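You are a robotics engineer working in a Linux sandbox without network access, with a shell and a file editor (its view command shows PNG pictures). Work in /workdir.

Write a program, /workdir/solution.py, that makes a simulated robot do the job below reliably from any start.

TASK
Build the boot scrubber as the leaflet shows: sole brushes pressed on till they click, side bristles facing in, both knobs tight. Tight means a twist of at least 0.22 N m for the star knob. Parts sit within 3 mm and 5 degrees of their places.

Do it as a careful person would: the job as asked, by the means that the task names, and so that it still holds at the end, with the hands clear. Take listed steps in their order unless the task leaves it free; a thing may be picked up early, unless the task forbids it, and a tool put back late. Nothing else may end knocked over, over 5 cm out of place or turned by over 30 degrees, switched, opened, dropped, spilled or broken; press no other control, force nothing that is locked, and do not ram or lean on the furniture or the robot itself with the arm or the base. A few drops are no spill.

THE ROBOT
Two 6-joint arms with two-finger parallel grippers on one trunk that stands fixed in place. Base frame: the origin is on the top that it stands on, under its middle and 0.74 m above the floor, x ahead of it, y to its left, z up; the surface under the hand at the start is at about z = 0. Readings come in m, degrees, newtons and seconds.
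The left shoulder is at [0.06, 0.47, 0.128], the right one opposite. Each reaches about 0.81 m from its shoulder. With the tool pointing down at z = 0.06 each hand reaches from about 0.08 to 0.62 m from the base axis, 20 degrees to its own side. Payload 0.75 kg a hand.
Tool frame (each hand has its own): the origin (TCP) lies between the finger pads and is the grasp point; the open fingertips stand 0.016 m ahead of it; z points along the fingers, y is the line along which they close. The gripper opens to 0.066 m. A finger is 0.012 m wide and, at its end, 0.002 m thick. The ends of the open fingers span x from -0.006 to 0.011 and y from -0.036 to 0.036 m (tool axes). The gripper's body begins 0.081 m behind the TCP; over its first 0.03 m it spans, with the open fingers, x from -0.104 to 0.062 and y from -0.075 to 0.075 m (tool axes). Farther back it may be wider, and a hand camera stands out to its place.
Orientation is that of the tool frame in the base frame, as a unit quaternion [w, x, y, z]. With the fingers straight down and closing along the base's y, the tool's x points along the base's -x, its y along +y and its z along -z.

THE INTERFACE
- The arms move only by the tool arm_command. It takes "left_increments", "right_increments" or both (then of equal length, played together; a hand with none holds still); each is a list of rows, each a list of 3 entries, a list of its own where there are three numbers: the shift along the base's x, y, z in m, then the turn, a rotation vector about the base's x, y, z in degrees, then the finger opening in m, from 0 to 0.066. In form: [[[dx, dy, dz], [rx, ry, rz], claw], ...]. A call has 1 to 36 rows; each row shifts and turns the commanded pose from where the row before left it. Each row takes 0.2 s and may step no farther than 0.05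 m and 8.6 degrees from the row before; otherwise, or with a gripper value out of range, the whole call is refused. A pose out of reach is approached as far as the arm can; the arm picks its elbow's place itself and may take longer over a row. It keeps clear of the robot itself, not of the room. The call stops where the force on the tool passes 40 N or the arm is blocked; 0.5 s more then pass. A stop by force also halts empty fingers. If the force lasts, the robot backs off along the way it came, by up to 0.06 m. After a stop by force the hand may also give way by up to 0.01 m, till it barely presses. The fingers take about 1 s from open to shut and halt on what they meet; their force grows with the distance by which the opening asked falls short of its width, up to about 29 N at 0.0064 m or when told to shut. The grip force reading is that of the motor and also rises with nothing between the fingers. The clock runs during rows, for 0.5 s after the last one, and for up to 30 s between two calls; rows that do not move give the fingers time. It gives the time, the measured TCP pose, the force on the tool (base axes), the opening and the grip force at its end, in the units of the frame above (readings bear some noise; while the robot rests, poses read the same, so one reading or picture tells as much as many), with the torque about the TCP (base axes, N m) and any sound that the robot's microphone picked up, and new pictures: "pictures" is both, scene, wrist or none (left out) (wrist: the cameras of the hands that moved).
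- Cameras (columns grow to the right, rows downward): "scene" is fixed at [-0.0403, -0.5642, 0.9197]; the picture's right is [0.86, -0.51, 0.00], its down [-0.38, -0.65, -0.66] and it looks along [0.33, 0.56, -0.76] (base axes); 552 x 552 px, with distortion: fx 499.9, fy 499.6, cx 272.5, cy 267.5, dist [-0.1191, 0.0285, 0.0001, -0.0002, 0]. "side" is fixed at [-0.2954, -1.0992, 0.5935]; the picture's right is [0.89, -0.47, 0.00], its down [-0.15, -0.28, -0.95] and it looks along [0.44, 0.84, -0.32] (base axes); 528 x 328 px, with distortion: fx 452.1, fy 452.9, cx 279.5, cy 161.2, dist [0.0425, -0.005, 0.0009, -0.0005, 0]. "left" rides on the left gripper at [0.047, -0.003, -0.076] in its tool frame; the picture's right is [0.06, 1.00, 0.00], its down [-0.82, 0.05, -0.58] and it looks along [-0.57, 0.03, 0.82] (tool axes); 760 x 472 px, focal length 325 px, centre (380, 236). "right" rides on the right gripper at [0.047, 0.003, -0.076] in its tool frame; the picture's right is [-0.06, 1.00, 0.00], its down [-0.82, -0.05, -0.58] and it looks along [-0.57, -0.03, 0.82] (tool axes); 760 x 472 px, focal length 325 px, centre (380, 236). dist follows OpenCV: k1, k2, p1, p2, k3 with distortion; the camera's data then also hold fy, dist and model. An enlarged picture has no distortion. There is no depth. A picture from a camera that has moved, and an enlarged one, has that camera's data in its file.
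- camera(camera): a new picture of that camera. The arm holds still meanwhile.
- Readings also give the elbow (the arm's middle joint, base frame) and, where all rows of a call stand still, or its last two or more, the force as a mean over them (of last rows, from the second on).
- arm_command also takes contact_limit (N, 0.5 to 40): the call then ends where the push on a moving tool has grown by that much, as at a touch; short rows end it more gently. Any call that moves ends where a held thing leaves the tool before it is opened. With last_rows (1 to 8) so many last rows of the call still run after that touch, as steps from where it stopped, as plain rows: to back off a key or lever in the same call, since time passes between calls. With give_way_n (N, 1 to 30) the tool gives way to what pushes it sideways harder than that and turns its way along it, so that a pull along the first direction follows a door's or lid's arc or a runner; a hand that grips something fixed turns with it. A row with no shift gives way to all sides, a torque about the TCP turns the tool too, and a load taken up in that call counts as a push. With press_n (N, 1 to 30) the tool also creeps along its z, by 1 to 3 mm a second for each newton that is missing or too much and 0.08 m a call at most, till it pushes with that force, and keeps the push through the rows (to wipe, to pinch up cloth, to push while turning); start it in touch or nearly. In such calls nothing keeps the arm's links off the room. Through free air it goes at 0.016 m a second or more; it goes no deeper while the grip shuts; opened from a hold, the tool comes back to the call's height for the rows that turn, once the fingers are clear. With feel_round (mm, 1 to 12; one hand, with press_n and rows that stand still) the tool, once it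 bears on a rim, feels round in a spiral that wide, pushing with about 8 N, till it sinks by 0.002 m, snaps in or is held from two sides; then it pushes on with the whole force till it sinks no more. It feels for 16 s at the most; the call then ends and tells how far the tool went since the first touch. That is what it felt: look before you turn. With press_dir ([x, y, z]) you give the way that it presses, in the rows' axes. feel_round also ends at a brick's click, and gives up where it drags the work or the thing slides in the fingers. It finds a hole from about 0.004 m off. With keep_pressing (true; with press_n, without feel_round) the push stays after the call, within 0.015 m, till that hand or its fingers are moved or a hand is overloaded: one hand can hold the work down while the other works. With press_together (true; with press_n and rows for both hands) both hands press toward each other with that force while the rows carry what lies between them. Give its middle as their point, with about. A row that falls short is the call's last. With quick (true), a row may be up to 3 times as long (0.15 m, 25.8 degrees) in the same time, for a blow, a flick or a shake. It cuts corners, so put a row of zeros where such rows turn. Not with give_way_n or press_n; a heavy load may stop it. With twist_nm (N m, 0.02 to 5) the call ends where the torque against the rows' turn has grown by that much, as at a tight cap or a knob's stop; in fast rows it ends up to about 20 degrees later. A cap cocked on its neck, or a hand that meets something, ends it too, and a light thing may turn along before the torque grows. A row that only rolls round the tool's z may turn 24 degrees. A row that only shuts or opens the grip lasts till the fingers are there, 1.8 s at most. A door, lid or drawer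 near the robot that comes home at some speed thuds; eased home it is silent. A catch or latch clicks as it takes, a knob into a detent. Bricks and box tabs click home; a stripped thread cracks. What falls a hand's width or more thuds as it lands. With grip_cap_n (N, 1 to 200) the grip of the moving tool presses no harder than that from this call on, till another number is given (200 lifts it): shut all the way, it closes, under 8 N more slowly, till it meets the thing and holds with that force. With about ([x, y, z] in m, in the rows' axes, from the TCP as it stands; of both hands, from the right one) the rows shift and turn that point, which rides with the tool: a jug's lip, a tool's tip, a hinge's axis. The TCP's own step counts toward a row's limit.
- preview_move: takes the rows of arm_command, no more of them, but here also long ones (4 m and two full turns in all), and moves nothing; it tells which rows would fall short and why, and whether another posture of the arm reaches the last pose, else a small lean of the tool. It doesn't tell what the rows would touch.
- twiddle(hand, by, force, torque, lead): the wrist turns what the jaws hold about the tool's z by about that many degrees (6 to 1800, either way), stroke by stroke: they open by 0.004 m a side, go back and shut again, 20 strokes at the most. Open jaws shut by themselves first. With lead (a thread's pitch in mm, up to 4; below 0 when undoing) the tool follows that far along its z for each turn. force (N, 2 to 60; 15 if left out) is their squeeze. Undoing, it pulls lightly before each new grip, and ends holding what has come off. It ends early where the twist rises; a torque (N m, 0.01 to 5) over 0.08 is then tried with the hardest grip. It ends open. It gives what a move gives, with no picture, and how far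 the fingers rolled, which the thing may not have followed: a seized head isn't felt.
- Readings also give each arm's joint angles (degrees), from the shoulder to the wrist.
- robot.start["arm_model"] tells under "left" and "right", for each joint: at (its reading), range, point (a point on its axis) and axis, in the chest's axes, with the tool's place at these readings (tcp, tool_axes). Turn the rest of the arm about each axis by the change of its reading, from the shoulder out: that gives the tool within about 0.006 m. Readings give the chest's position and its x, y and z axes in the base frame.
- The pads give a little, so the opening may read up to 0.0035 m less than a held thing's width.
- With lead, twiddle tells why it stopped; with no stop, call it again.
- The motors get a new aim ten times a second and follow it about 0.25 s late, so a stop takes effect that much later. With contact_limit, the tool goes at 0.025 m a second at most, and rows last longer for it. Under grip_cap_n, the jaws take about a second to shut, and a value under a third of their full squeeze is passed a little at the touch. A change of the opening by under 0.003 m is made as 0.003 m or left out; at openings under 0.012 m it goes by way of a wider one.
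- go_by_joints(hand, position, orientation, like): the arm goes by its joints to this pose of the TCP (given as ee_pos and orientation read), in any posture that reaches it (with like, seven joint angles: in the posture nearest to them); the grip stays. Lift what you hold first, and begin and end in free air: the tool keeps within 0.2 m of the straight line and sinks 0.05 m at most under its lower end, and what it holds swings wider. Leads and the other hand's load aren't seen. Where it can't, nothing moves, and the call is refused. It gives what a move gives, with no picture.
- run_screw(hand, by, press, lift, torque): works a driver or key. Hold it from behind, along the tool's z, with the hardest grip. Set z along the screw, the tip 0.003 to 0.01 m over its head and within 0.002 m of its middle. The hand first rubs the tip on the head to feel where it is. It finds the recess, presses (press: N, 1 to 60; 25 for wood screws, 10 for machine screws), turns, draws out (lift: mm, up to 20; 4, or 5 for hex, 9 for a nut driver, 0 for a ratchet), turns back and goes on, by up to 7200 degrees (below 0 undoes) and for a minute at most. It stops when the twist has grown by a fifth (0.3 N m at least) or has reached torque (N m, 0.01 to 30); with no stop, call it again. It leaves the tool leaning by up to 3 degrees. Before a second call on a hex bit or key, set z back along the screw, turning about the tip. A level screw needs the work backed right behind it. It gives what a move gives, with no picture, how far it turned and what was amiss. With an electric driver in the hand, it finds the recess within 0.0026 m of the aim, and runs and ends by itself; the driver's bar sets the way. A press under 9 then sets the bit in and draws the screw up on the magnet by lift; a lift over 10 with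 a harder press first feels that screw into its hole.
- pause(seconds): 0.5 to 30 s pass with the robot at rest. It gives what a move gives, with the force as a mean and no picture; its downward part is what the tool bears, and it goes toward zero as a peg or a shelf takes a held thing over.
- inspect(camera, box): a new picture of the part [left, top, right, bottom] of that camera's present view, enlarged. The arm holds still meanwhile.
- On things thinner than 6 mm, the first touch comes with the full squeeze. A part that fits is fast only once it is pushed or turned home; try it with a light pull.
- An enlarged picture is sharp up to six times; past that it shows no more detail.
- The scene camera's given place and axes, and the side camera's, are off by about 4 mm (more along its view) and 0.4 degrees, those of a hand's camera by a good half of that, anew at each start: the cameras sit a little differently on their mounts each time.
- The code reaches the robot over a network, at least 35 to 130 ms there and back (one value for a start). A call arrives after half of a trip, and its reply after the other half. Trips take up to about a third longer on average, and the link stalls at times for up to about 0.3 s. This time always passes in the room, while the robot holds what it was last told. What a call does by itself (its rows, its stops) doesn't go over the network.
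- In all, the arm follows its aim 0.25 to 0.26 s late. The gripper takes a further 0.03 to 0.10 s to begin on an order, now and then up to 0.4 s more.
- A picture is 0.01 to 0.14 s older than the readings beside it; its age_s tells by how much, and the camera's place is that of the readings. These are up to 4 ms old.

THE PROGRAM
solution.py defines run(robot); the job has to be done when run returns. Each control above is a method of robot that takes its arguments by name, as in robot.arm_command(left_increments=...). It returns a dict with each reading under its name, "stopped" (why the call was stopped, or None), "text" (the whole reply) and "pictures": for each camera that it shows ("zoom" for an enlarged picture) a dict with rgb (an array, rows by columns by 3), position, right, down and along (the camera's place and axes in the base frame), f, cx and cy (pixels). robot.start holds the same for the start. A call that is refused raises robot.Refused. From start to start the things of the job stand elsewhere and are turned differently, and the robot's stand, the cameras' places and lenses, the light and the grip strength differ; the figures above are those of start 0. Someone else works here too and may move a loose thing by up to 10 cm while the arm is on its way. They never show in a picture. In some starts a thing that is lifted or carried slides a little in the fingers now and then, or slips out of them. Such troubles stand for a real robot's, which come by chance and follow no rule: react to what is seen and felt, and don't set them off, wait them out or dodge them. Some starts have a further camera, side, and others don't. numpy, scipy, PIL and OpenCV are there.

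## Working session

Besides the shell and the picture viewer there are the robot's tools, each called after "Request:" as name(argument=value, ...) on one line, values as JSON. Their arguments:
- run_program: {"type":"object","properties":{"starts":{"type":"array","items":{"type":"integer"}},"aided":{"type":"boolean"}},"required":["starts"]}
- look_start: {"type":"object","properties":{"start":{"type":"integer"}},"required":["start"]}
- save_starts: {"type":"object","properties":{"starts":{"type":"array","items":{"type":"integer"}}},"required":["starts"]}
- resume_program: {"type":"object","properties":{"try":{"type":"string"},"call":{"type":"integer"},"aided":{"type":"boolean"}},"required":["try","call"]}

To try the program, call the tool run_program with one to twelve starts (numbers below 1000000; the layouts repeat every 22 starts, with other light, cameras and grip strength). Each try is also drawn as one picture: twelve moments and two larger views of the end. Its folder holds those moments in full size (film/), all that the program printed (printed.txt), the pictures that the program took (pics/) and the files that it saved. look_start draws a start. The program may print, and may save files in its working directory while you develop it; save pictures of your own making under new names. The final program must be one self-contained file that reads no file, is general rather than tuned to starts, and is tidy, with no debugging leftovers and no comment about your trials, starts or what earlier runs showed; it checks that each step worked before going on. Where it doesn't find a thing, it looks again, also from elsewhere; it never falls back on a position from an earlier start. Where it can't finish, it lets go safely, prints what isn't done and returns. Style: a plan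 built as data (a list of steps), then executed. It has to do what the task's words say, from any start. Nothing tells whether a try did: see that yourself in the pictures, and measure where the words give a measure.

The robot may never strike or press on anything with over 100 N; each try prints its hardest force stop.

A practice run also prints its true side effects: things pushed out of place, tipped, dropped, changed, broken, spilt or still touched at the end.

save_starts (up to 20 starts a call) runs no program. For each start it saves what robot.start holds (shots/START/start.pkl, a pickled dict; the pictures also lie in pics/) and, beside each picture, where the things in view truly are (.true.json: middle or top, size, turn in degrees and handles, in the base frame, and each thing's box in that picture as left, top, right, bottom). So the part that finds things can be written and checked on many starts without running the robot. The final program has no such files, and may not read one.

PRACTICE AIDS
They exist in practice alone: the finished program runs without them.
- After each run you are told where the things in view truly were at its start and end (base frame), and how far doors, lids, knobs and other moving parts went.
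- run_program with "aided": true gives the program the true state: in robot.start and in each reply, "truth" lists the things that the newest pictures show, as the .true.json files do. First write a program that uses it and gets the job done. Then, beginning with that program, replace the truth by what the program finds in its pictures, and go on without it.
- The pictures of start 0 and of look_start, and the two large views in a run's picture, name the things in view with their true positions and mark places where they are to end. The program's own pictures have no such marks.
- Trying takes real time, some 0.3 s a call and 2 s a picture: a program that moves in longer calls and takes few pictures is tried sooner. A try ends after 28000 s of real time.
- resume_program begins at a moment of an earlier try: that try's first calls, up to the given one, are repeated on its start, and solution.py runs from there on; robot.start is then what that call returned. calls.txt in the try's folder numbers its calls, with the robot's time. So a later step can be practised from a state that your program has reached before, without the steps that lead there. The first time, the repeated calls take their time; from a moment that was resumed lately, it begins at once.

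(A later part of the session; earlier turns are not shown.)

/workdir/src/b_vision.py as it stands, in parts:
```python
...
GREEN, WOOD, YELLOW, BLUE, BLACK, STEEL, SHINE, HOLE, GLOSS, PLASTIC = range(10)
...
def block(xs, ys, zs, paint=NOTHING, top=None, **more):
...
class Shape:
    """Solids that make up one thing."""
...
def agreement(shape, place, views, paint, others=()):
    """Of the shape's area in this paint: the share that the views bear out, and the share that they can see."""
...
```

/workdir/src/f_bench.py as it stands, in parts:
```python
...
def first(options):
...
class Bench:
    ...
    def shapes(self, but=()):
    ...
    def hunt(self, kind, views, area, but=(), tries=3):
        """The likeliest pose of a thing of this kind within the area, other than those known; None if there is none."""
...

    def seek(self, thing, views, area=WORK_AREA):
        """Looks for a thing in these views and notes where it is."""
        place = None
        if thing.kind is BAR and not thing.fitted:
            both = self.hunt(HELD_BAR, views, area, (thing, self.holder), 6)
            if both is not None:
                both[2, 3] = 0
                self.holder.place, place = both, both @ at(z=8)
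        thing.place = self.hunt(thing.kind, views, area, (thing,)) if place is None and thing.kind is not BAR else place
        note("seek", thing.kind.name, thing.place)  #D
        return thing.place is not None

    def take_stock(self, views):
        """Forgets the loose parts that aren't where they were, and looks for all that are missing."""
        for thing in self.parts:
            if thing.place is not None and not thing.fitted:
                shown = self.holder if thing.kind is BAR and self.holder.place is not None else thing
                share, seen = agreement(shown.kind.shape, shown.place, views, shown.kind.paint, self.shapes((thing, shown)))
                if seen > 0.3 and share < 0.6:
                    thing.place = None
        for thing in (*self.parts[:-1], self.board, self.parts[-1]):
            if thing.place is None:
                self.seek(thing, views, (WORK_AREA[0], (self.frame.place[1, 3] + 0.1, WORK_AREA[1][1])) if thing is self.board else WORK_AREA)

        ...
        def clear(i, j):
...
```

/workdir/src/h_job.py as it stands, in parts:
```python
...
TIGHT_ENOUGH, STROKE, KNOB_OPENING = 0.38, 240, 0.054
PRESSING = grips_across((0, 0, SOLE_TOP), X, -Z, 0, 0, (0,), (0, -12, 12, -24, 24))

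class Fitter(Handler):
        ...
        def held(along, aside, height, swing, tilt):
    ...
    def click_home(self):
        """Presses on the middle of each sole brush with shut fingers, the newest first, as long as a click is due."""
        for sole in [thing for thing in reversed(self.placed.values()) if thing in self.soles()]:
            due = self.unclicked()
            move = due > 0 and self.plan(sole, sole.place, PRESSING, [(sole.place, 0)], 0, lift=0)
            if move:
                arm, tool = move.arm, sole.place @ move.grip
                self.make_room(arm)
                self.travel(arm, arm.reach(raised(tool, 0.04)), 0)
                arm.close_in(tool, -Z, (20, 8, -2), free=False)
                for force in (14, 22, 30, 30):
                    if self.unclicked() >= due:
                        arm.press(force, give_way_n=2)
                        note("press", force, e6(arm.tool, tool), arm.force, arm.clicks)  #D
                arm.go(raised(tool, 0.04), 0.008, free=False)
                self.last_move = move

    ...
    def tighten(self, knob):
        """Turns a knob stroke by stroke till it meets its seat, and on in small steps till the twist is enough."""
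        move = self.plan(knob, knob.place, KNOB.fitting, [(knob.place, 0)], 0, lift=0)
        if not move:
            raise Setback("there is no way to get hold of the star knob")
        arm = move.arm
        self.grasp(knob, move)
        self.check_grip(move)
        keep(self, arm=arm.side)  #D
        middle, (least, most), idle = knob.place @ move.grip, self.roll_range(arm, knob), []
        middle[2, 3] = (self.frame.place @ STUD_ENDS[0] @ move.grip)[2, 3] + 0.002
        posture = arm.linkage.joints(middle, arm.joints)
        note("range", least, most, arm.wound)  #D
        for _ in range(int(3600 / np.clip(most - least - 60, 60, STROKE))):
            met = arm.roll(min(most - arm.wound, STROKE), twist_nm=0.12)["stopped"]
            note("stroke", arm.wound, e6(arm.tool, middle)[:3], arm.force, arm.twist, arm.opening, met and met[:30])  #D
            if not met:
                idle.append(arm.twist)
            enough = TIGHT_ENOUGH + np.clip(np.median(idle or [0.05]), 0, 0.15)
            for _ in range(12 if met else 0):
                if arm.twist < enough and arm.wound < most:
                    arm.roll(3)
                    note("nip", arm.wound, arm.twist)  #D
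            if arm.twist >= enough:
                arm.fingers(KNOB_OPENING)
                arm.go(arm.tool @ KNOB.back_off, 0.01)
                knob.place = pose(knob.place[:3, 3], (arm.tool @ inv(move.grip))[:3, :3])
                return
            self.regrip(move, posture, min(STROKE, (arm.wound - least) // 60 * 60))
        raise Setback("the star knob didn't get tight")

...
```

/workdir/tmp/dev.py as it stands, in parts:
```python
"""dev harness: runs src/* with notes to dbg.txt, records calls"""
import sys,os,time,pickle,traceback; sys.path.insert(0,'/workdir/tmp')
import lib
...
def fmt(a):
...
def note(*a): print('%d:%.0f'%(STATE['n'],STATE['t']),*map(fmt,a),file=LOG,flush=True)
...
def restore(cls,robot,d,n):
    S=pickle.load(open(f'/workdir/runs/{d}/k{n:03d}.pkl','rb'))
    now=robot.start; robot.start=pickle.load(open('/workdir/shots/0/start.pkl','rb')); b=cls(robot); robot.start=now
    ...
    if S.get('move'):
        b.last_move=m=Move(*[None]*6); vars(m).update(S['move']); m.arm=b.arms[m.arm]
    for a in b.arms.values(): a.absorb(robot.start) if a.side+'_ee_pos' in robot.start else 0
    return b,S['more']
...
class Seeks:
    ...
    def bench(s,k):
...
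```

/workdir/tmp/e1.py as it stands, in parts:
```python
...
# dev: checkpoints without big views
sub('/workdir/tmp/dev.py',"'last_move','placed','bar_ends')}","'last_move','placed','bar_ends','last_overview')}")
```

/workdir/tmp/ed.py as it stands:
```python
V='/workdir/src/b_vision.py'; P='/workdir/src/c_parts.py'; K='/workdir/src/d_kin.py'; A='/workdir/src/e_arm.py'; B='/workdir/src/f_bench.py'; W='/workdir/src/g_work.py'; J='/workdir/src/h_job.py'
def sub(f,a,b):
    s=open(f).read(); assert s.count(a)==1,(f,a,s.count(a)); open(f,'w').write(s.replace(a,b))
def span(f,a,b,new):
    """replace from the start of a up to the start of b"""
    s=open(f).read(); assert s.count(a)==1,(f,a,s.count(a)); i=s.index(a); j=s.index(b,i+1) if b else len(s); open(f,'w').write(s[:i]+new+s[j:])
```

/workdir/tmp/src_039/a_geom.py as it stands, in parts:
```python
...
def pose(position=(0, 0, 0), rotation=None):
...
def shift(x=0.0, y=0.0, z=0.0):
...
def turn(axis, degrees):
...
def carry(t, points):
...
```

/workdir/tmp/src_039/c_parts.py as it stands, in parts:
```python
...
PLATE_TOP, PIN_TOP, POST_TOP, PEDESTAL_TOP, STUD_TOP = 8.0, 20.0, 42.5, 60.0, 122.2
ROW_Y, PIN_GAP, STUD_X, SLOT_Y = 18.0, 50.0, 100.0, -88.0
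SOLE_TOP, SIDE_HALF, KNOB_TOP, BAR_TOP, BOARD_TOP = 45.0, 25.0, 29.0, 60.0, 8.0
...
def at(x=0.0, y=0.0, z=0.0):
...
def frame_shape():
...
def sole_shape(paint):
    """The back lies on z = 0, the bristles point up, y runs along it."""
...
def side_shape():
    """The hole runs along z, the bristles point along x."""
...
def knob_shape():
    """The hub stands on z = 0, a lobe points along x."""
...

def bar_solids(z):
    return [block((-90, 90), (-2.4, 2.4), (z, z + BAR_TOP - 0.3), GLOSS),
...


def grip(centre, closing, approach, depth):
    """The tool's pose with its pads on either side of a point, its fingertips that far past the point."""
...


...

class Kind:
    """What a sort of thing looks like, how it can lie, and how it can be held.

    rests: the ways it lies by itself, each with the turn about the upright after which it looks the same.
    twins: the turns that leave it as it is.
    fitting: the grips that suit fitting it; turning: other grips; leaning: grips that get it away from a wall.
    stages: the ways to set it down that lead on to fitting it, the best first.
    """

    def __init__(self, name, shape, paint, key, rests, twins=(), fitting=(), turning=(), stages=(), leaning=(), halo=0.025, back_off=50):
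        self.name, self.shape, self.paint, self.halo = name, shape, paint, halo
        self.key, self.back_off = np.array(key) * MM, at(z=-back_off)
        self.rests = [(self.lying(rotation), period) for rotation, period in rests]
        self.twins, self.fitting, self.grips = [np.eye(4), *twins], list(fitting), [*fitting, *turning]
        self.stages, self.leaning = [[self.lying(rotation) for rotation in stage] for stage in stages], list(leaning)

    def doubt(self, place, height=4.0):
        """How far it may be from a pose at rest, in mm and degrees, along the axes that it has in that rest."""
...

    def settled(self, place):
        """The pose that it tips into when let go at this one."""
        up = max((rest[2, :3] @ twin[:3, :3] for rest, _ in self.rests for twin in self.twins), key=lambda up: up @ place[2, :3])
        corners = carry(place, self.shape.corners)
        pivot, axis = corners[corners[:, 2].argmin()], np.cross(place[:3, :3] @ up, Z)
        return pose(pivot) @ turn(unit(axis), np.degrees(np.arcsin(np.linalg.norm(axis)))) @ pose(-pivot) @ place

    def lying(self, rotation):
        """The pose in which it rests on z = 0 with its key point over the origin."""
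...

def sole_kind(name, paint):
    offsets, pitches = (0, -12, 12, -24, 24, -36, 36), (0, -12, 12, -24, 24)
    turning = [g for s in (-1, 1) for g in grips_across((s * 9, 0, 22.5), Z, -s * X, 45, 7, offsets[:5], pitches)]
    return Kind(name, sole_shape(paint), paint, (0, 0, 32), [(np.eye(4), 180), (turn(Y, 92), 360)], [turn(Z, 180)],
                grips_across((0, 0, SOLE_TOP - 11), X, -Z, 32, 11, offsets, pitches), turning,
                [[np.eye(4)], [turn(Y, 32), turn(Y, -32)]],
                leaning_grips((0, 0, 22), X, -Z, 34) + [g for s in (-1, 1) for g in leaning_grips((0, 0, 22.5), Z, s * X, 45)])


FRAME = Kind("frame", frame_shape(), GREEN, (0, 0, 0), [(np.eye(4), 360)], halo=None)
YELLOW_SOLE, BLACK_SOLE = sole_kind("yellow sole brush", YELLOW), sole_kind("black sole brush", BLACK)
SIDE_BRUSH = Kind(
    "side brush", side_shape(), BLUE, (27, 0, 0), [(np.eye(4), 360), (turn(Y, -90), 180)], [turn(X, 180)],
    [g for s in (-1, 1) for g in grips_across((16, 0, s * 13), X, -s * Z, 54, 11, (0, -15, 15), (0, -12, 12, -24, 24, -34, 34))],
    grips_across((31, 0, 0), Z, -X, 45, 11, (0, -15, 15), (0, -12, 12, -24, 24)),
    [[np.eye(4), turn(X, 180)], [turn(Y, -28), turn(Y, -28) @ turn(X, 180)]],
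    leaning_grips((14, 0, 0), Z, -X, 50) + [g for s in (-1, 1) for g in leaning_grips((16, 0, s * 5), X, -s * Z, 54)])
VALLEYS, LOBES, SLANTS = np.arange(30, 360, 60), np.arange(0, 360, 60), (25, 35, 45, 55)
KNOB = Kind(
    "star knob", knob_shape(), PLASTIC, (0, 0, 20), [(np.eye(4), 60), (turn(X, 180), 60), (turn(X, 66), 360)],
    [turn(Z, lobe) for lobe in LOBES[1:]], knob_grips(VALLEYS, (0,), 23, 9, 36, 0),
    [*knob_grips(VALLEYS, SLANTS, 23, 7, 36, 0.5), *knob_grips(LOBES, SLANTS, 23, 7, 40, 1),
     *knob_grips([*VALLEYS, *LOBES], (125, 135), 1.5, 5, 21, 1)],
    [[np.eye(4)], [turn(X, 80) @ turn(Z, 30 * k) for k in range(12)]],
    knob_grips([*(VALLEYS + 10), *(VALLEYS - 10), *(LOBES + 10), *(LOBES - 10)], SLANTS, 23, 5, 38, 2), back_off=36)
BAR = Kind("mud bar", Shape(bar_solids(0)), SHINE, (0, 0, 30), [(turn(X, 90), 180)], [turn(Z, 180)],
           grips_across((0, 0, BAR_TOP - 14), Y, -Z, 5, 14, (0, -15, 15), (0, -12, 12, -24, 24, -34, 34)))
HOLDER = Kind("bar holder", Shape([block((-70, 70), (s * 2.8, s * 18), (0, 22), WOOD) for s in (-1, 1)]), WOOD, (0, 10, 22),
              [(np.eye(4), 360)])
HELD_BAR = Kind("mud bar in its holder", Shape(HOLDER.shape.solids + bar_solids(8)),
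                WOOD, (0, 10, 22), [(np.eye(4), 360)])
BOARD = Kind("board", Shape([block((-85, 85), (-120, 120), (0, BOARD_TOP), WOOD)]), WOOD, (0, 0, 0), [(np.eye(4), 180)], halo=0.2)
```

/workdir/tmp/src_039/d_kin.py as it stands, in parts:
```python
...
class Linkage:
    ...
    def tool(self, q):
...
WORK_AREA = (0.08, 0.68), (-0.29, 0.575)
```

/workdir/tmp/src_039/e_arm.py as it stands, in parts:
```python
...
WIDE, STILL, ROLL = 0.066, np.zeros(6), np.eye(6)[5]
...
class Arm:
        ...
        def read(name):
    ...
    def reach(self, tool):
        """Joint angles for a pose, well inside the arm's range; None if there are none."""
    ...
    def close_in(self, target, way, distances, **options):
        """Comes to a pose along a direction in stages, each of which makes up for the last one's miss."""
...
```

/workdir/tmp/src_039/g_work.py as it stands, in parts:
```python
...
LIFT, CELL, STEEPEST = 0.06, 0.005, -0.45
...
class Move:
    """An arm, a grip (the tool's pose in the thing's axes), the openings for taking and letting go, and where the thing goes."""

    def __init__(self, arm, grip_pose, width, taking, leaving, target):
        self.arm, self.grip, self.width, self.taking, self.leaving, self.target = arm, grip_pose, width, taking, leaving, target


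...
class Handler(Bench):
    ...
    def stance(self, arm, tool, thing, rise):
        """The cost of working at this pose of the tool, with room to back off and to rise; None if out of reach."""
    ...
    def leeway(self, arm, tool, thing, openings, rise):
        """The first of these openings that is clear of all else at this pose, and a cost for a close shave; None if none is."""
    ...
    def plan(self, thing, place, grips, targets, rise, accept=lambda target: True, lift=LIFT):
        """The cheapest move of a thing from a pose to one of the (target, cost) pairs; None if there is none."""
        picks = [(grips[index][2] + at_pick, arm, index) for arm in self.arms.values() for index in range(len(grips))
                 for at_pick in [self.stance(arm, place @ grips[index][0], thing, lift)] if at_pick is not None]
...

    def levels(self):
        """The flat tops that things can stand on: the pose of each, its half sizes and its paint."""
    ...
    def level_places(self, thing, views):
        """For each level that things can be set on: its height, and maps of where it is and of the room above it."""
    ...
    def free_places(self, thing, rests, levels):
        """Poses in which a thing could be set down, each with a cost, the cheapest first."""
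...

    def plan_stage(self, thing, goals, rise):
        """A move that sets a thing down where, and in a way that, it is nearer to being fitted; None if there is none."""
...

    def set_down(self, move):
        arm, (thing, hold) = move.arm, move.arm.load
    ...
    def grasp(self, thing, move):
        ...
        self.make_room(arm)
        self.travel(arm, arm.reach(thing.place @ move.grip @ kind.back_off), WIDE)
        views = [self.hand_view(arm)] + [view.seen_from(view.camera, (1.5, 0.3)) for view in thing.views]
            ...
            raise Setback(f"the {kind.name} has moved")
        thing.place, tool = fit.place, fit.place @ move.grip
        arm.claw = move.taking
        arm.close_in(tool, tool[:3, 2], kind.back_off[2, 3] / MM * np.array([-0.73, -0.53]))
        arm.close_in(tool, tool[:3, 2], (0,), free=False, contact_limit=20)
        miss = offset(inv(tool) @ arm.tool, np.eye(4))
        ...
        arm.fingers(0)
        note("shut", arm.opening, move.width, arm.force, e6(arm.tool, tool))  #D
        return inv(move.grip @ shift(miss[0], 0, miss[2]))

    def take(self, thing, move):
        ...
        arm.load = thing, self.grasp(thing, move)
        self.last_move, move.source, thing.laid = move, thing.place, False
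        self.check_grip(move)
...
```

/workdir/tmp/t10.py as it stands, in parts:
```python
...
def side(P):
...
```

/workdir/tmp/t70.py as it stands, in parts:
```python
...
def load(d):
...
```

```bash
cd /workdir && cp -r src tmp/src_040 && cat > tmp/e73.py <<'EOF'
import sys; sys.path.insert(0,'/workdir/tmp')
from ed import *
span(P,'def grip(centre','class Kind:','''class Grip:
    """A way to hold a thing: the tool's pose in the thing's axes, the width between the pads in mm, and a cost.

    Where the closing fingers tip the thing up, held is the tool's pose after that, and gape the opening that goes round it.
    """

    def __init__(self, tool, width, cost, held=None, gape=None):
        self.tool, self.width, self.cost = tool, width * MM, cost
        self.held, self.gape = tool if held is None else held, (gape or width) * MM


def astride(centre, closing, approach, depth):
    """The tool's pose with its pads on either side of a point, its fingertips that far past the point."""
    y, z = np.array(closing, float), np.array(approach, float)
    return pose(np.array(centre) * MM, np.c_[np.cross(y, z), y, z]) @ at(z=depth - 16)


def grips_across(centre, closing, approach, width, depth, offsets, pitches, cost=0.0, lean=0):
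    """Grips along a long thing, both ways round, with the hand pitched along it and perhaps leaning to one side."""
    along = np.cross(closing, approach)
    closing, approach = carry(turn(along, lean), [closing, approach])
    return [Grip(astride(centre + along * aside, closing * flip, carry(turn(closing, pitch), approach), depth),
                 width, cost + abs(aside) / 20 + abs(pitch) / 15 + abs(lean) / 10)
            for aside in offsets for pitch in pitches for flip in (1, -1)]


def either_way(*values):
    return [0, *(sign * value for value in values for sign in (-1, 1))]


def rough_brush_grips(shape):
    size = (shape.box[1] - shape.box[0]) / MM
    return [grip for closing, approach in ((X, Z), (X, -Z), (Z, X), (Z, -X)) for lean in either_way(12, 24)
            for grip in grips_across(shape.middle / MM + approach * (12 + abs(lean) / 4 - abs(size @ approach) / 2), closing, approach,
                                     size @ closing, 0, either_way(20, 40, 58), either_way(18, 36), 3, lean)]


def knob_grips(azimuths, pitches, height, depth, width, cost):
    """Grips with the fingers closing across the knob, in these directions, and the hand slanting to either side."""
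    return [Grip(astride((0, 0, height), way, carry(turn(way, s * pitch), -Z), depth), width, cost)
            for azimuth in azimuths for way in [turn(Z, azimuth)[:3, 0]] for pitch in pitches for s in ((-1, 1) if pitch else (1,))]


def rough_knob_grips():
    azimuths = range(0, 360, 15)
    return [*knob_grips(azimuths, range(30, 121, 15), 23, 4, 38, 2), *knob_grips(azimuths, range(75, 121, 15), 6, 4, 21, 2.5),
            *(grip for azimuth in azimuths for lean in either_way(15)
              for grip in grips_across((0, 0, KNOB_TOP / 2), Z, turn(Z, azimuth)[:3, 0], KNOB_TOP, 0, (0,), (0,), 3, lean))]


def bar_grips():
    """Grips by the faces at either long edge; those that lean tip the bar up about its other edge."""
    upright = grips_across((0, 0, BAR_TOP - 14), Y, -Z, 5, 14, either_way(15), either_way(12, 24, 34))
    return [Grip(flip @ at(z=12) @ turn(X, lean) @ at(z=-12) @ grip.tool, 5, grip.cost + abs(lean) / 4, grip.tool, 5 + 1.6 * abs(lean))
            for grip in upright for lean in either_way(15, 29) for flip in (np.eye(4), at(z=BAR_TOP) @ turn(X, 180))]


def bar_edge_grips():
    return [grip for side in (-1, 1) for lean in either_way(15, 30)
            for grip in grips_across((0, 0, BAR_TOP / 2), Z, side * Y, BAR_TOP * np.cos(np.radians(lean)), 0.7 + abs(lean) / 2,
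                                     either_way(15, 30), either_way(15, 30), 0, lean)]


''')
span(P,'class Kind:','    def doubt(','''class Kind:
    """What a sort of thing looks like, how it can lie, and how it can be held.

    rests: the ways it lies by itself, each with the turn about the upright after which it looks the same.
    twins: the turns that leave it as it is.
    fitting: the grips that suit fitting it; turning: grips to turn it over; rough: grips that get it out of a tight spot.
    stages: the ways to set it down that lead on to fitting it, the best first.
    """

    def __init__(self, name, shape, paint, key, rests, twins=(), fitting=(), turning=(), stages=(), rough=(), halo=0.025, back_off=50):
        self.name, self.shape, self.paint, self.halo = name, shape, paint, halo
        self.key, self.back_off = np.array(key) * MM, at(z=-back_off)
        self.rests = [(self.lying(rotation), period) for rotation, period in rests]
        self.twins, self.fitting, self.grips = [np.eye(4), *twins], list(fitting), [*fitting, *turning]
        self.stages, self.rough = [[self.lying(rotation) for rotation in stage] for stage in stages], list(rough)

''')
sub(P,'''        corners = carry(place, self.shape.corners)
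        pivot,''','''        if up @ place[2, :3] < 0.6:
            return place
        corners = carry(place, self.shape.corners)
        pivot,''')
span(P,'def sole_kind(name','HOLDER = Kind(','''def sole_kind(name, paint):
    turning = [grip for centre, closing, approach, width, depth in (
        ((9, 0, 22.5), Z, -X, 45, 7), ((-9, 0, 22.5), Z, X, 45, 7), ((0, 0, 5), X, Z, 34, 7))
        for grip in grips_across(centre, closing, approach, width, depth, either_way(12, 24), either_way(12, 24))]
    return Kind(name, sole_shape(paint), paint, (0, 0, 32), [(np.eye(4), 180), (turn(Y, 92), 360)], [turn(Z, 180)],
                grips_across((0, 0, SOLE_TOP - 11), X, -Z, 32, 11, either_way(12, 24, 36), either_way(12, 24)), turning,
                [[np.eye(4)], [turn(Y, 32), turn(Y, -32)], [turn(Y, 120), turn(Y, -120)]], rough_brush_grips(sole_shape(paint)))


FRAME = Kind("frame", frame_shape(), GREEN, (0, 0, 0), [(np.eye(4), 360)], halo=None)
YELLOW_SOLE, BLACK_SOLE = sole_kind("yellow sole brush", YELLOW), sole_kind("black sole brush", BLACK)
SIDE_BRUSH = Kind(
    "side brush", side_shape(), BLUE, (27, 0, 0), [(np.eye(4), 360), (turn(Y, -90), 180)], [turn(X, 180)],
    [grip for s in (-1, 1) for grip in grips_across((16, 0, s * 13), X, -s * Z, 54, 11, either_way(15), either_way(12, 24, 34))],
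    [*grips_across((31, 0, 0), Z, -X, 45, 11, either_way(15), either_way(12, 24)),
     *grips_across((0, 0, 0), Z, X, 50, 11, either_way(15), either_way(12, 24))],
    [[np.eye(4), turn(X, 180)], [turn(Y, tilt) @ turn(X, flip) for tilt in (-28, 28) for flip in (0, 180)]],
    rough_brush_grips(side_shape()))
VALLEYS, LOBES, SLANTS = np.arange(30, 360, 60), np.arange(0, 360, 60), (25, 35, 45, 55)
KNOB = Kind(
    "star knob", knob_shape(), PLASTIC, (0, 0, 20), [(np.eye(4), 60), (turn(X, 180), 60), (turn(X, 66), 360)],
    [turn(Z, lobe) for lobe in LOBES[1:]], knob_grips(VALLEYS, (0,), 23, 9, 36, 0),
    [*knob_grips(VALLEYS, SLANTS, 23, 7, 36, 0.5), *knob_grips(LOBES, SLANTS, 23, 7, 40, 1),
     *knob_grips([*VALLEYS, *LOBES], (125, 135), 1.5, 5, 21, 1)],
    [[np.eye(4)], [turn(X, 80) @ turn(Z, 30 * k) for k in range(12)]], rough_knob_grips(), back_off=36)
FLAT = [(turn(X, 90), 180)]
BAR = Kind("mud bar", Shape(bar_solids(0)), SHINE, (0, 0, 30), [*FLAT, (turn(X, -90), 180)], [turn(Z, 180)], bar_grips(),
           rough=bar_edge_grips())
FALLEN_BAR = Kind("fallen mud bar", Shape([block((-90, 90), (-2.4, 2.4), (0, BAR_TOP), SHINE)]), SHINE, (0, 0, 30), FLAT,
                  fitting=BAR.fitting, halo=None)
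''')
# work
sub(W,'''    """An arm, a grip (the tool's pose in the thing's axes), the openings for taking and letting go, and where the thing goes."""

    def __init__(self, arm, grip_pose, width, taking, leaving, target):
        self.arm, self.grip, self.width, self.taking, self.leaving, self.target = arm, grip_pose, width, taking, leaving, target
''','''    """An arm, a grip, the openings for taking and letting go, and where the thing goes; source is where it was taken."""

    def __init__(self, arm, grip, taking, leaving, target):
        self.arm, self.grip, self.taking, self.leaving, self.target, self.source = arm, grip, taking, leaving, target, None
''')
span(W,'        picks = [(grips[index][2]','    def levels(self)','''        picks = [(grip.cost + at_pick, arm, grip) for arm in self.arms.values() for grip in grips
                 for at_pick in [self.stance(arm, place @ grip.tool, thing, lift)] if at_pick is not None]
        accepted = functools.cache(lambda k: accept(targets[k][0]))
        best, limit, least = None, np.inf, min(extra for _, extra in targets)
        for at_pick, arm, grip in sorted(picks, key=lambda option: option[0]):
            wide, narrow = ([min(WIDE, width + spare * MM) for spare in spares]
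                            for width, spares in ((grip.gape, (22, 15, 9)), (grip.width, (11, 7))))
            taking = at_pick + least < limit and self.leeway(arm, place @ grip.tool, thing, wide, lift)
            if not taking:
                continue
            posture = arm.reach(place @ grip.tool)
            options = [(at_pick + taking[1] + extra + at_target + np.abs(arm.reach(target @ grip.held) - posture).max() / 200, k)
                       for k, (target, extra) in enumerate(targets)
                       for at_target in [self.stance(arm, target @ grip.held, thing, rise)] if at_target is not None]
            for cost, k in sorted(options):
                target = targets[k][0]
                leaving = cost < limit and self.leeway(arm, target @ grip.held, thing, narrow, rise)
                if leaving and cost + leaving[1] < limit + 0.5 and accepted(k):
                    best, limit = Move(arm, grip, taking[0], leaving[0], target), cost + leaving[1] - 0.5
        if rise == 0.04 or sys._getframe(1).f_code.co_name != "leads_on": note("plan", thing.kind.name, len(picks), *([round(limit, 1), best.arm.side, fmt(best.grip.tool), fmt(best.target), best.taking, best.leaving] if best else []))  #D
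        return best

''')
span(W,'    def plan_stage(self','    def set_down(self','''    def stagings(self, thing):
        """Grips, each lot with a batch of places to set a thing down at, the most useful first."""
        kind = thing.kind
        if kind is BAR:
            yield kind.rough, [(self.frame.place @ at(0, ROW_Y + way * 63, PLATE_TOP + SOLE_TOP) @ turn(Z, yaw) @ rest, 0)
                               for way in (-1, 1) for yaw in (0, 180) for rest, _ in kind.rests]
            return
        levels = list(self.level_places(thing, thing.views + self.last_overview))
        as_it_lies = [kind.lying(pose(rotation=thing.place[:3, :3]))]
        for stage, grips in [*((stage, kind.grips) for stage in kind.stages), (as_it_lies, kind.grips + kind.rough)]:
            grips = [grip for grip in grips
                     if any(self.stance(arm, thing.place @ grip.tool, thing, LIFT) is not None for arm in self.arms.values())]
            steepness = [min([(rest @ grip.held)[2, 2] for grip in grips], default=0) for rest in stage]
            rests = [stage[k] for k in np.argsort(steepness) if steepness[k] < STEEPEST]
            for start in range(0, len(rests), 3):
                places = self.free_places(thing, rests[start:start + 3], levels)
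                note("stage", len(rests), len(places))  #D
                for count in (150, 600) if places else ():
                    yield grips, places[:count // 3] + places[count // 3::len(places) // count + 1]

    def plan_stage(self, thing, goals, rise):
        """A move that sets a thing down where, and in a way that, it is nearer to being fitted; None if there is none."""
        kind = thing.kind

        def leads_on(target):
            place = kind.settled(target)
            if kind is BAR or any(place[2, :3] @ (rest @ twin)[2, :3] > 0.99 for rest in kind.stages[0] for twin in kind.twins):
                return self.plan(thing, place, kind.fitting, goals, rise) is not None
            return self.plan(thing, place, kind.grips, [(place, 0)], 0) is not None

        return first(self.plan(thing, thing.place, grips, places, 0.04, leads_on) for grips, places in self.stagings(thing))

''')
s=open(W).read()
s=s.replace('thing.place @ move.grip @ kind.back_off','thing.place @ move.grip.tool @ kind.back_off').replace('fit.place @ move.grip\n','fit.place @ move.grip.tool\n')
s=s.replace('inv(move.grip @ shift(miss[0], 0, miss[2]))','inv(move.grip.held @ shift(miss[0], 0, miss[2]))').replace('move.width','move.grip.width')
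s=s.replace('self.last_move, move.source, thing.laid = move, thing.place, False','self.last_move, move.source, thing.laid = move, arm.tool @ arm.load[1], False')
s=s.replace('arm.close_in(tool, tool[:3, 2], (0,), free=False, contact_limit=20)','arm.close_in(tool, tool[:3, 2], (-2 if kind is BAR else 0,), free=False, contact_limit=20)')
open(W,'w').write(s)
s=open(J).read()
s=s.replace('@ move.grip\n','@ move.grip.tool\n').replace('@ move.grip,','@ move.grip.tool,').replace('@ move.grip)','@ move.grip.tool)').replace('inv(move.grip)','inv(move.grip.tool)')
s=s.replace('(0,), (0, -12, 12, -24, 24))','(0,), either_way(12, 24))')
open(J,'w').write(s)
sub('/workdir/tmp/dev.py','b.last_move=m=Move(*[None]*6)','b.last_move=m=Move(*[None]*5)')
EOF
python tmp/e73.py && grep -n "move.grip\b[^.]" src/*.py; grep -n "grip(" src/*.py | grep -v "check_grip\|regrip"; (timeout 550 python tmp/t23.py 0 1 2 3 4 5 6 7 8 9 10 > tmp/r1.txt 2>&1 &) ; timeout 550 python tmp/t23.py 11 12 13 14 15 16 17 18 19 20 21 > tmp/r2.txt 2>&1; sleep 10; cat tmp/r1.txt tmp/r2.txt | sed -E 's/\([0-9,-]+\)//g'
```

```text
0 ye:lL bl:L bl:L mu:L si:rL[4s] si:R st:L+l st:L+l
1 ye:L bl:lL[4s] bl:lL[4s] mu:L si:rL[3s] si:R st:lL+l st:L+l
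2 ye:L bl:lL[3s] bl:lL[4s] mu:L si:rL si:R st:L+l st:L+l
3 ye:L bl:lL[4s] bl:lL[4s] mu:L si:rL si:R st:llL[10s]+l st:L+l
4 ye:L bl:lL[4s] bl:lL[3s] mu:L si:rL si:R st:L+l st:L+l
5 ye:L bl:L bl:lL[4s] mu:L si:L si:R st:L+l st:L+l
6 ye:L bl:L bl:lL[3s] mu:L si:rR si:R st:lL+l st:L+l
7 ye:lL bl:lL bl:lL mu:L si:R si:R st:L+l st:L+l
8 ye:lL bl:lL[4s] bl:lL[4s] mu:L si:rL[3s] si:R st:lL+l st:L+l
9 ye:L bl:L bl:lL[3s] mu:L si:R si:R st:lL+l st:L+l
10 ye:L bl:L bl:lL[4s] mu:L si:rL[4s] si:R st:llL[4s]+l st:L+l
11 ye:lL bl:lL[5s] bl:lL[5s] mu:L si:rL[11s] si:R st:L+l st:L+l
12 ye:lL bl:lL[4s] bl:lL[4s] mu:L si:R si:R st:L+l st:L+l
13 ye:L bl:lL bl:lL[4s] mu:L si:R si:R st:L+l st:L+l
14 ye:L bl:lL[6s] bl:lL[4s] mu:L si:L si:R st:L+l st:L+l
15 ye:lL bl:lL[4s] bl:L mu:L si:rL si:R st:lL+l st:L+l
16 ye:lL bl:lL[3s] bl:lL[3s] mu:L si:L si:L st:L+l st:L+l
17 ye:llL[4s] bl:lL[5s] bl:L mu:L si:rL si:R st:llL[4s]+l st:L+l
18 ye:L bl:lL[4s] bl:lL[4s] mu:L si:L si:rR[3s] st:L+l st:L+l
19 ye:lL bl:L bl:lL mu:L si:rR si:R st:L+l st:L+l
20 ye:L bl:L bl:lL[3s] mu:L si:L si:R st:llL[4s]+l st:L+l
21 ye:lL bl:L bl:llL[4s] mu:L si:R si:R st:L+l st:L+l
```

```bash
cd /workdir && A=$(grep FAIL tmp/base_drops.txt | awk 'NR%2==0{printf "%s,",$1}'); B=$(grep FAIL tmp/base_drops.txt | awk 'NR%2==1{printf "%s,",$1}'); (timeout 570 python tmp/t75.py "[$A]" > tmp/r1.txt 2>&1 &) ; timeout 570 python tmp/t75.py "[$B]" > tmp/r2.txt 2>&1; cat tmp/r1.txt tmp/r2.txt | awk '{printf "%s:%s:%s:%s ", $1,$3,$(NF-1),$NF} END{print ""}' | fold -w 200; cat tmp/r1.txt tmp/r2.txt | grep -E "FAIL|LOOP|Error" | cut -c1-120
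```

```text
80:k4:lL:2s 112:k4:llL:5s 184:k6:llL:9s 216:k6:lllL:11s 272:k4:lL:2s 360:k2:lL:21s 400:k4:lL:2s 464:k4:lL:2s 488:k2:lL:25s 552:k2:rrR:10s 600:k6:llL:11s 656:k4:lL:2s 45:k3:lL:3s 141:k3:lL:2s 181:k5:rR
:3s 213:k5:lL:2s 253:k7:llL:11s 277:k5:lL:3s 293:k1:lL:17s 317:k7:llL:11s 413:k7:llL:12s 469:k5:rrR:5s 525:k3:FAIL:4s 549:k1:lL:8s 589:k3:lL:7s 613:k1:lL:9s 637:k7:llL:11s 653:k3:L:0s 16:k4:lL:2s 104:
k2:rL:12s 168:k2:lL:16s 208:k4:lL:2s 240:k4:lL:3s 344:k6:llL:12s 392:k2:lL:11s 456:k2:rR:9s 472:k6:llL:10s 520:k2:lL:27s 592:k4:lL:2s 632:k6:lrL:11s 13:k3:lL:3s 77:k3:lL:2s 173:k3:FAIL:6s 205:k3:FAIL:
6s 237:k3:lL:2s 269:k3:lL:2s 285:k7:lllL:9s 301:k3:lR:4s 405:k5:lL:1s 437:k5:lL:1s 501:k5:lL:2s 541:k7:FAIL:12s 557:k3:lL:3s 605:k7:lrL:15s 621:k3:lL:2s 645:k1:lL:23s 661:k5:lL:1s 693:k5:lL:2s 
525 s16 k3 mud b mid [3.41 -134.5 22.2] up [-0.00 -0.92 -0.40] yaw 95 FAIL 4s
173 s5 k3 mud b mid [-1.26 -63.3 36.8] up [0.00 0.38 0.92] yaw -90 FAIL 6s
205 s6 k3 mud b mid [10.7 -74.2 35.9] up [0.00 -0.46 0.89] yaw 99 FAIL 6s
541 s16 k7 star  mid [-21.7 -61.4 55.1] up [0.13 0.86 0.49] yaw 152 FAIL 12s
```

```bash
cd /workdir && cat > tmp/e74.py <<'EOF'
import sys; sys.path.insert(0,'/workdir/tmp')
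from ed import *
span(P,'def bar_grips():','def bar_edge_grips','''def bar_grips():
    """Grips by the faces at either long edge; those that lean tip the bar up about its other edge."""
    return [Grip(flip @ at(z=12) @ turn(X, lean) @ at(z=-12) @ grip.tool, 5, grip.cost + abs(lean) / 4, grip.tool, 5 + 1.6 * abs(lean))
            for depth, cost, leans in ((14, 0, either_way(15, 29)), (8, 5, (0,))) for lean in leans
            for grip in grips_across((0, 0, BAR_TOP), Y, -Z, 5, depth, either_way(15, 25), either_way(12, 24, 34), cost)
            for flip in (np.eye(4), at(z=BAR_TOP) @ turn(X, 180))]


''')
EOF
grep -n "grips_across((0, 0, BAR_TOP - 14)" src/c_parts.py tmp/src_040/c_parts.py | cut -c1-170; python - <<'EOF'
import sys; sys.path.insert(0,'/workdir/tmp')
from lib import *
for g in BAR.fitting[:1]: print(carry(g.tool,[0,0,.016])*1e3)
EOF
```

```text
src/c_parts.py:108:    upright = grips_across((0, 0, BAR_TOP - 14), Y, -Z, 5, 14, either_way(15), either_way(12, 24, 34))
tmp/src_040/c_parts.py:145:           grips_across((0, 0, BAR_TOP - 14), Y, -Z, 5, 14, (0, -15, 15), (0, -12, 12, -24, 24, -34, 34)))
[ 0.  0. 32.]
```

```bash
cd /workdir && sed -i 's/((14, 0, either_way(15, 29)), (8, 5, (0,)))/((14, 0, either_way(15, 29)), (9, 3, either_way(15, 29)), (4.5, 8, (0,)))/; s/grips_across((0, 0, BAR_TOP), Y, -Z, 5, depth, either_way(15, 25)/grips_across((0, 0, BAR_TOP - depth), Y, -Z, 5, depth, either_way(15, 25)/' tmp/e74.py && python tmp/e74.py && A=$(python -c "print([i for i in range(704) if i//4%8==3][::2])") && B=$(python -c "print([i for i in range(704) if i//4%8==3][1::2])"); (timeout 570 python tmp/t75.py "$A" > tmp/r1.txt 2>&1 &) ; timeout 570 python tmp/t75.py "$B" > tmp/r2.txt 2>&1; sleep 15; cat tmp/r1.txt tmp/r2.txt | awk '{n[$(NF-1)]++} END{for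 (k in n) print k,n[k]}';  cat tmp/r1.txt tmp/r2.txt | grep -E "FAIL|LOOP|Error" | cut -c1-120; python - <<'EOF'
import pickle,numpy as np
D=pickle.load(open('/workdir/tmp/drops.pkl','rb'))
print(np.histogram([np.degrees(np.arccos(abs(p[2,1]))) for s,k,p in D if k==3],[0,5,15,30,45,55,65,75,91]))
EOF
```

```text
lL 28
R 7
lR 3
L 44
FAIL 6
652 s20 k3 mud b mid [8.25 -132.1 6.80] up [0.00 0.99 -0.14] yaw -89 FAIL 4s
47 s1 k3 mud b mid [7.56 -133.1 6.71] up [0.00 0.99 -0.13] yaw -89 FAIL 5s
79 s2 k3 mud b mid [9.28 -133.1 6.71] up [-0.00 -0.99 -0.13] yaw 91 FAIL 4s
207 s6 k3 mud b mid [5.02 -129.6 6.89] up [0.00 0.99 -0.15] yaw -89 FAIL 5s
525 s16 k3 mud b mid [3.41 -134.5 22.2] up [-0.00 -0.92 -0.40] yaw 95 FAIL 5s
591 s18 k3 mud b mid [-0.33 -128.2 6.86] up [0.00 -0.99 -0.15] yaw 90 FAIL 2s
(array([11, 17, 15,  8,  1, 13,  5, 18]), array([ 0,  5, 15, 30, 45, 55, 65, 75, 91]))
```

```bash
cd /workdir && sed -i 's#0.7 + abs(lean) / 2,#abs(lean) / 2 - 0.3,#' src/c_parts.py && sed -i 's/(-2 if kind is BAR else 0,)/(-3 if kind is BAR else 0,)/' src/g_work.py && cat > tmp/t79.py <<'EOF'
import sys,io; sys.path.insert(0,'/workdir/tmp')
from t70 import *
import dev
for d in sys.argv[1:]:
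    S=load(d); o=[]; n=0
    for k in S.seeks:
        if k['thing']!=10 or (len(k['views'])==2 and S.raw[k['views'][0]]['slack'][0]==.3 and n>0 and k['after'] is not None): continue
        if len(o)>5: break
        n+=len(k['views'])==2 and S.raw[k['views'][0]]['slack'][0]==.3
        S.cache.clear(); b,t,vs=S.bench(k); dev.LOG=io.StringIO(); p=b.hunt(HELD_BAR,vs,k['args'][0] if k['args'] else WORK_AREA,(t,b.holder),6)
        tag='%d%s%d'%(k['n'],'s' if vs[0].slack[0]==.3 else 'h',len(vs))
        if p is None: o.append(tag+':none'); continue
        q=p.copy(); q[2,3]=0; oth=b.shapes((t,b.holder))
        o.append(tag+':%.2f/%.2f,%.1f'%(agreement(HELD_BAR.shape,p,vs,SHINE,oth)[0],*agreement(HELD_BAR.shape,q,vs,SHINE,oth)))
    print(d,*o,flush=True)
EOF
(python tmp/t79.py 040_start36 040_start27 040_start35 040_start37 040_start43 039_start81 > tmp/r1.txt 2>&1 &); python tmp/t79.py 038_start46 038_start49 038_start51 038_start57 038_start59 038_start63 038_start64 038_start65; cat tmp/r1.txt; grep -E "seek mud" runs/040_start36/dbg.txt | sed -n '8,16p'
```

```text
038_start46 55h7:0.97/0.97,1.9 301h2:0.98/0.98,1.6
038_start49 56h7:0.97/0.97,0.8 368h2:0.35/0.65,1.7
038_start51 54h7:0.95/0.97,3.1 297h2:0.49/0.78,1.9
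038_start57 55h7:0.91/0.92,2.7 234h2:0.96/0.96,2.0
038_start59 55h7:0.99/0.98,1.6 58s2:0.97/0.96,0.8 229h2:1.00/0.99,2.0
038_start63 55h7:0.96/0.95,2.4 227h2:0.95/0.99,1.7
038_start64 53h7:0.96/0.95,3.0 211h2:0.91/0.69,1.9
038_start65 56h7:0.97/0.95,2.6 59s2:0.97/0.96,2.0 253h2:0.60/0.99,1.9 268s7:0.98/0.97,2.6 283s7:0.98/0.96,2.6 290h2:0.95/0.98,2.0
040_start36 56h7:0.99/0.98,1.2 237s2:0.00/0.00,0.0 241h2:0.79/0.78,1.9 261h2:none 275s7:0.55/0.43,0.1 279h2:none
040_start27 56h7:0.96/0.97,0.9 247h2:0.31/0.70,1.8
040_start35 55h7:0.92/0.92,2.7 248h2:0.66/0.70,2.0 263h2:0.67/0.75,1.9
040_start37 55h7:0.99/0.98,2.5 254h2:1.00/0.98,2.0
040_start43 56h7:0.99/0.98,2.6 278h2:0.72/0.78,1.9
039_start81 55h7:0.99/0.99,2.2 58s2:0.99/0.98,1.6 649h2:1.00/0.98,2.0 663s7:0.99/0.99,2.2 677s7:0.99/0.99,2.2 684h2:0.99/0.99,1.8
293:651 seek mud bar <499.3 95.1 8.0|y-177.3 t1.3>
297:663 seek mud bar None
303:674 seek mud bar <499.8 95.3 8.0|y2.7 t0.3>
307:684 seek mud bar None
321:720 seek mud bar <499.1 94.9 8.0|y-177.4 t1.5>
325:732 seek mud bar None
339:767 seek mud bar <499.4 95.0 8.0|y-177.4 t1.5>
343:779 seek mud bar None
349:790 seek mud bar <499.7 95.3 8.0|y2.7 t0.2>
```

```bash
cd /workdir && cat > tmp/e75.py <<'EOF'
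import sys; sys.path.insert(0,'/workdir/tmp')
from ed import *
span(B,'    def seek(self, thing','    def take_stock(','''    def hunt_bar(self, bar, views, area):
        """The pose of the bar, fallen somewhere or else standing in its holder; None if it is neither."""
        place = self.hunt(FALLEN_BAR, views, area, (bar,)) if self.setbacks else None
        if place is not None:
            return place if place[2, 2] > 0 else place @ OTHER_EDGE_UP
        place = self.hunt(HELD_BAR, views, area, (bar, self.holder), 6)
        if place is not None:
            self.holder.place = shift(z=-place[2, 3]) @ place
            return self.holder.place @ at(z=8)
        return None

    def seek(self, thing, views, area=WORK_AREA):
        """Looks for a thing in these views and notes where it is."""
        thing.place = self.hunt_bar(thing, views, area) if thing.kind is BAR else self.hunt(thing.kind, views, area, (thing,))
        note("seek", thing.kind.name, thing.place)  #D
        return thing.place is not None

''')
sub(P,'for flip in (np.eye(4), at(z=BAR_TOP) @ turn(X, 180))]','for flip in (np.eye(4), OTHER_EDGE_UP)]')
sub(P,'def bar_solids(z):','''OTHER_EDGE_UP = at(z=BAR_TOP) @ turn(X, 180)


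def bar_solids(z):''')
EOF
python tmp/e75.py; cat > tmp/t80.py <<'EOF'
import sys,io; sys.path.insert(0,'/workdir/tmp')
from t70 import *
import dev
d=sys.argv[1]; S=load(d); lo,hi=int(sys.argv[2]),int(sys.argv[3]); T=int(os.environ.get('T',10))
for k in S.seeks:
    if k['thing']==T and lo<=k['n']<=hi:
        b,t,vs=S.bench(k); b.setbacks=1; t0=time.time(); b.seek(t,vs,*k['args']); print('--',k['n'],len(vs),fmt(k['after']),'%.1fs'%(time.time()-t0))
EOF
python tmp/t80.py 040_start36 251 276 | cut -c1-140 | grep -v "in its holder"
```

```text
0:0   cand climbed <539.3 556.5 117.5|y-122.3 t152.1> 1.96e+04
0:0   cand climbed <538.0 524.5 67.8|y54.8 t34.4> 1.96e+04
0:0   cand climbed <540.6 528.1 65.7|y56.9 t27.2> 1.96e+04
0:0   cand climbed <539.8 555.1 119.3|y53.1 t146.3> 1.96e+04
0:0   cand climbed <539.5 556.1 118.7|y53.0 t146.3> 1.96e+04
0:0   cand climbed <543.9 534.5 61.8|y61.4 t26.5> 1.96e+04
0:0   cand climbed <542.9 560.8 114.5|y61.3 t155.5> 1.96e+04
0:0   cand climbed <544.9 563.6 114.8|y-117.7 t153.8> 1.96e+04
0:0   cand climbed <542.7 559.1 117.7|y-122.1 t144.8> 1.96e+04
0:0   cand climbed <534.1 519.4 71.4|y52.1 t31.0> 1.96e+04
0:0   cand climbed <535.8 521.0 70.4|y-129.4 t27.8> 1.95e+04
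0:0   cand climbed <536.3 556.8 117.3|y57.4 t151.3> 1.95e+04
0:0   cand climbed <544.6 564.8 112.9|y-116.0 t152.4> 1.95e+04
0:0   cand climbed <530.3 514.1 74.7|y55.9 t34.5> 1.95e+04
0:0   cand climbed <544.8 561.1 117.0|y-117.2 t153.9> 1.94e+04
0:0   cand climbed <522.8 503.5 81.2|y50.7 t36.6> 1.94e+04
0:0   cand climbed <525.3 506.0 79.7|y53.9 t30.6> 1.94e+04
0:0   cand climbed <526.1 537.0 129.7|y43.7 t144.3> 1.93e+04
0:0   cand climbed <552.8 544.6 52.5|y69.0 t25.0> 1.92e+04
0:0   cand climbed <551.5 571.6 107.6|y71.5 t155.5> 1.9e+04
0:0   cand climbed <191.0 106.7 -2.1|y6.3 t49.5> 1.83e+04
0:0   cand climbed <190.2 106.6 -1.7|y-173.1 t50.1> 1.83e+04
0:0   cand climbed <234.6 108.3 38.9|y-177.4 t133.7> 1.83e+04
0:0   cand climbed <158.2 65.5 47.6|y-1.6 t48.4> 1.69e+04
0:0   cand fallen mud bar <187.8 107.7 4.2|y-176.7 t60.4> 0.64 0.983 1.96 3 0 0 22.6 3.57
0:0   cand fallen mud bar <175.2 88.7 20.9|y177.2 t51.0> 0.808 0.99 2 2.86 0 0 37.6 2.93
0:0   cand fallen mud bar <175.9 154.3 19.4|y164.6 t61.0> 0.515 0.699 2 1.51 0 0 22.8 2.22
0:0 seek mud bar <187.8 107.7 4.2|y-176.7 t60.4>
-- 257 2 <499.8 95.3 8.0|y2.7 t0.2> 1.0s
0:0   cand climbed <551.7 125.9 62.6|y179.5 t161.2> 717
0:0   cand climbed <531.3 73.2 23.1|y-3.0 t75.8> 639
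0:0   cand climbed <600.4 124.4 98.0|y-108.0 t93.9> 634
0:0   cand climbed <586.0 128.9 54.2|y31.8 t115.0> 634
0:0   cand climbed <593.8 137.6 107.8|y-148.2 t114.4> 582
0:0   cand climbed <534.5 129.9 24.0|y172.8 t37.8> 581
0:0   cand climbed <595.8 106.2 94.2|y-153.9 t108.5> 576
0:0   cand climbed <570.3 125.2 80.7|y5.2 t142.7> 543
0:0   cand climbed <572.7 156.1 99.8|y-175.7 t144.2> 514
0:0   cand climbed <571.2 80.1 56.3|y-0.3 t139.3> 494
0:0   cand climbed <565.1 100.2 11.9|y19.3 t40.3> 490
0:0   cand climbed <537.6 107.6 47.9|y171.1 t40.5> 483
0:0   cand climbed <533.8 151.4 16.7|y0.9 t23.8> 480
0:0   cand climbed <532.9 48.1 47.9|y-106.2 t99.2> 475
0:0   cand climbed <535.0 44.3 0.4|y179.9 t4.3> 441
0:0   cand climbed <543.9 135.1 83.4|y-177.8 t168.1> 436
0:0   cand climbed <539.8 90.9 56.3|y-178.8 t168.6> 415
0:0   cand climbed <564.0 81.0 70.6|y11.3 t137.9> 397
0:0   cand climbed <557.0 51.8 -4.4|y-167.8 t31.4> 394
0:0   cand climbed <533.3 79.7 18.5|y-12.9 t148.2> 388
0:0   cand climbed <536.4 45.7 -0.0|y178.3 t67.3> 387
0:0   cand climbed <575.3 134.2 10.3|y160.5 t42.2> 335
0:0   cand climbed <568.6 78.5 60.5|y7.9 t22.8> 237
0:0   cand climbed <540.0 62.9 70.6|y-155.0 t57.6> 221
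0:0   cand fallen mud bar <603.7 120.6 97.5|y-101.7 t92.6> 0.602 0.704 0.0969 0.166 0 0 3 2.19
0:0 seek mud bar None
-- 261 2 None 1.1s
0:0   cand climbed <552.1 556.4 82.7|y-108.9 t31.0> 2.72e+04
0:0   cand climbed <551.8 558.5 77.8|y-104.1 t26.9> 2.72e+04
0:0   cand climbed <540.4 584.0 138.5|y-107.0 t149.0> 2.71e+04
0:0   cand climbed <542.3 583.5 135.6|y-104.4 t152.0> 2.7e+04
0:0   cand climbed <550.8 558.6 79.2|y-104.5 t26.7> 2.7e+04
0:0   cand climbed <553.9 561.4 75.7|y76.3 t25.5> 2.7e+04
0:0   cand climbed <545.3 556.4 85.2|y72.4 t32.4> 2.69e+04
0:0   cand climbed <541.9 580.8 145.7|y-111.6 t144.8> 2.69e+04
0:0   cand climbed <558.8 565.1 68.4|y81.5 t22.9> 2.69e+04
0:0   cand climbed <558.5 582.8 134.2|y-104.8 t153.0> 2.66e+04
0:0   cand climbed <552.5 585.5 127.4|y-96.9 t156.9> 2.66e+04
0:0   cand climbed <534.3 551.6 89.7|y67.6 t34.1> 2.65e+04
0:0   cand climbed <564.6 566.1 65.4|y83.8 t22.3> 2.64e+04
0:0   cand climbed <533.6 545.7 98.8|y-112.8 t36.8> 2.61e+04
0:0   cand climbed <581.5 586.7 122.2|y-98.5 t156.0> 2.47e+04
0:0   cand climbed <591.9 568.1 66.1|y82.5 t22.0> 2.47e+04
0:0   cand climbed <584.9 582.9 132.8|y-105.3 t153.5> 2.43e+04
0:0   cand climbed <589.5 564.9 146.1|y-122.3 t152.3> 2.38e+04
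0:0   cand climbed <591.3 537.5 90.2|y-122.6 t25.2> 2.38e+04
0:0   cand climbed <622.2 539.7 154.7|y40.4 t154.5> 2.23e+04
0:0   cand climbed <190.0 107.5 -0.9|y2.8 t44.5> 2.07e+04
0:0   cand climbed <229.2 98.2 49.7|y4.1 t132.7> 2.02e+04
0:0   cand climbed <183.3 82.9 7.9|y50.3 t63.5> 1.89e+04
0:0   cand climbed <180.8 81.3 13.6|y56.7 t65.5> 1.87e+04
0:0   cand fallen mud bar <176.8 94.0 18.9|y179.4 t57.3> 0.741 0.98 2.22 2.86 0 0 30.8 3.21
0:0   cand fallen mud bar <186.7 99.2 6.5|y-174.8 t63.6> 0.444 0.911 2.35 2.73 0 0 19.4 3.09
0:0   cand fallen mud bar <180.4 154.4 14.1|y173.2 t66.3> 0.391 0.702 2.19 1.65 0 0 16.8 2.38
0:0 seek mud bar <176.8 94.0 18.9|y179.4 t57.3>
-- 275 7 <499.5 95.1 8.0|y-177.5 t1.5> 2.6s
```

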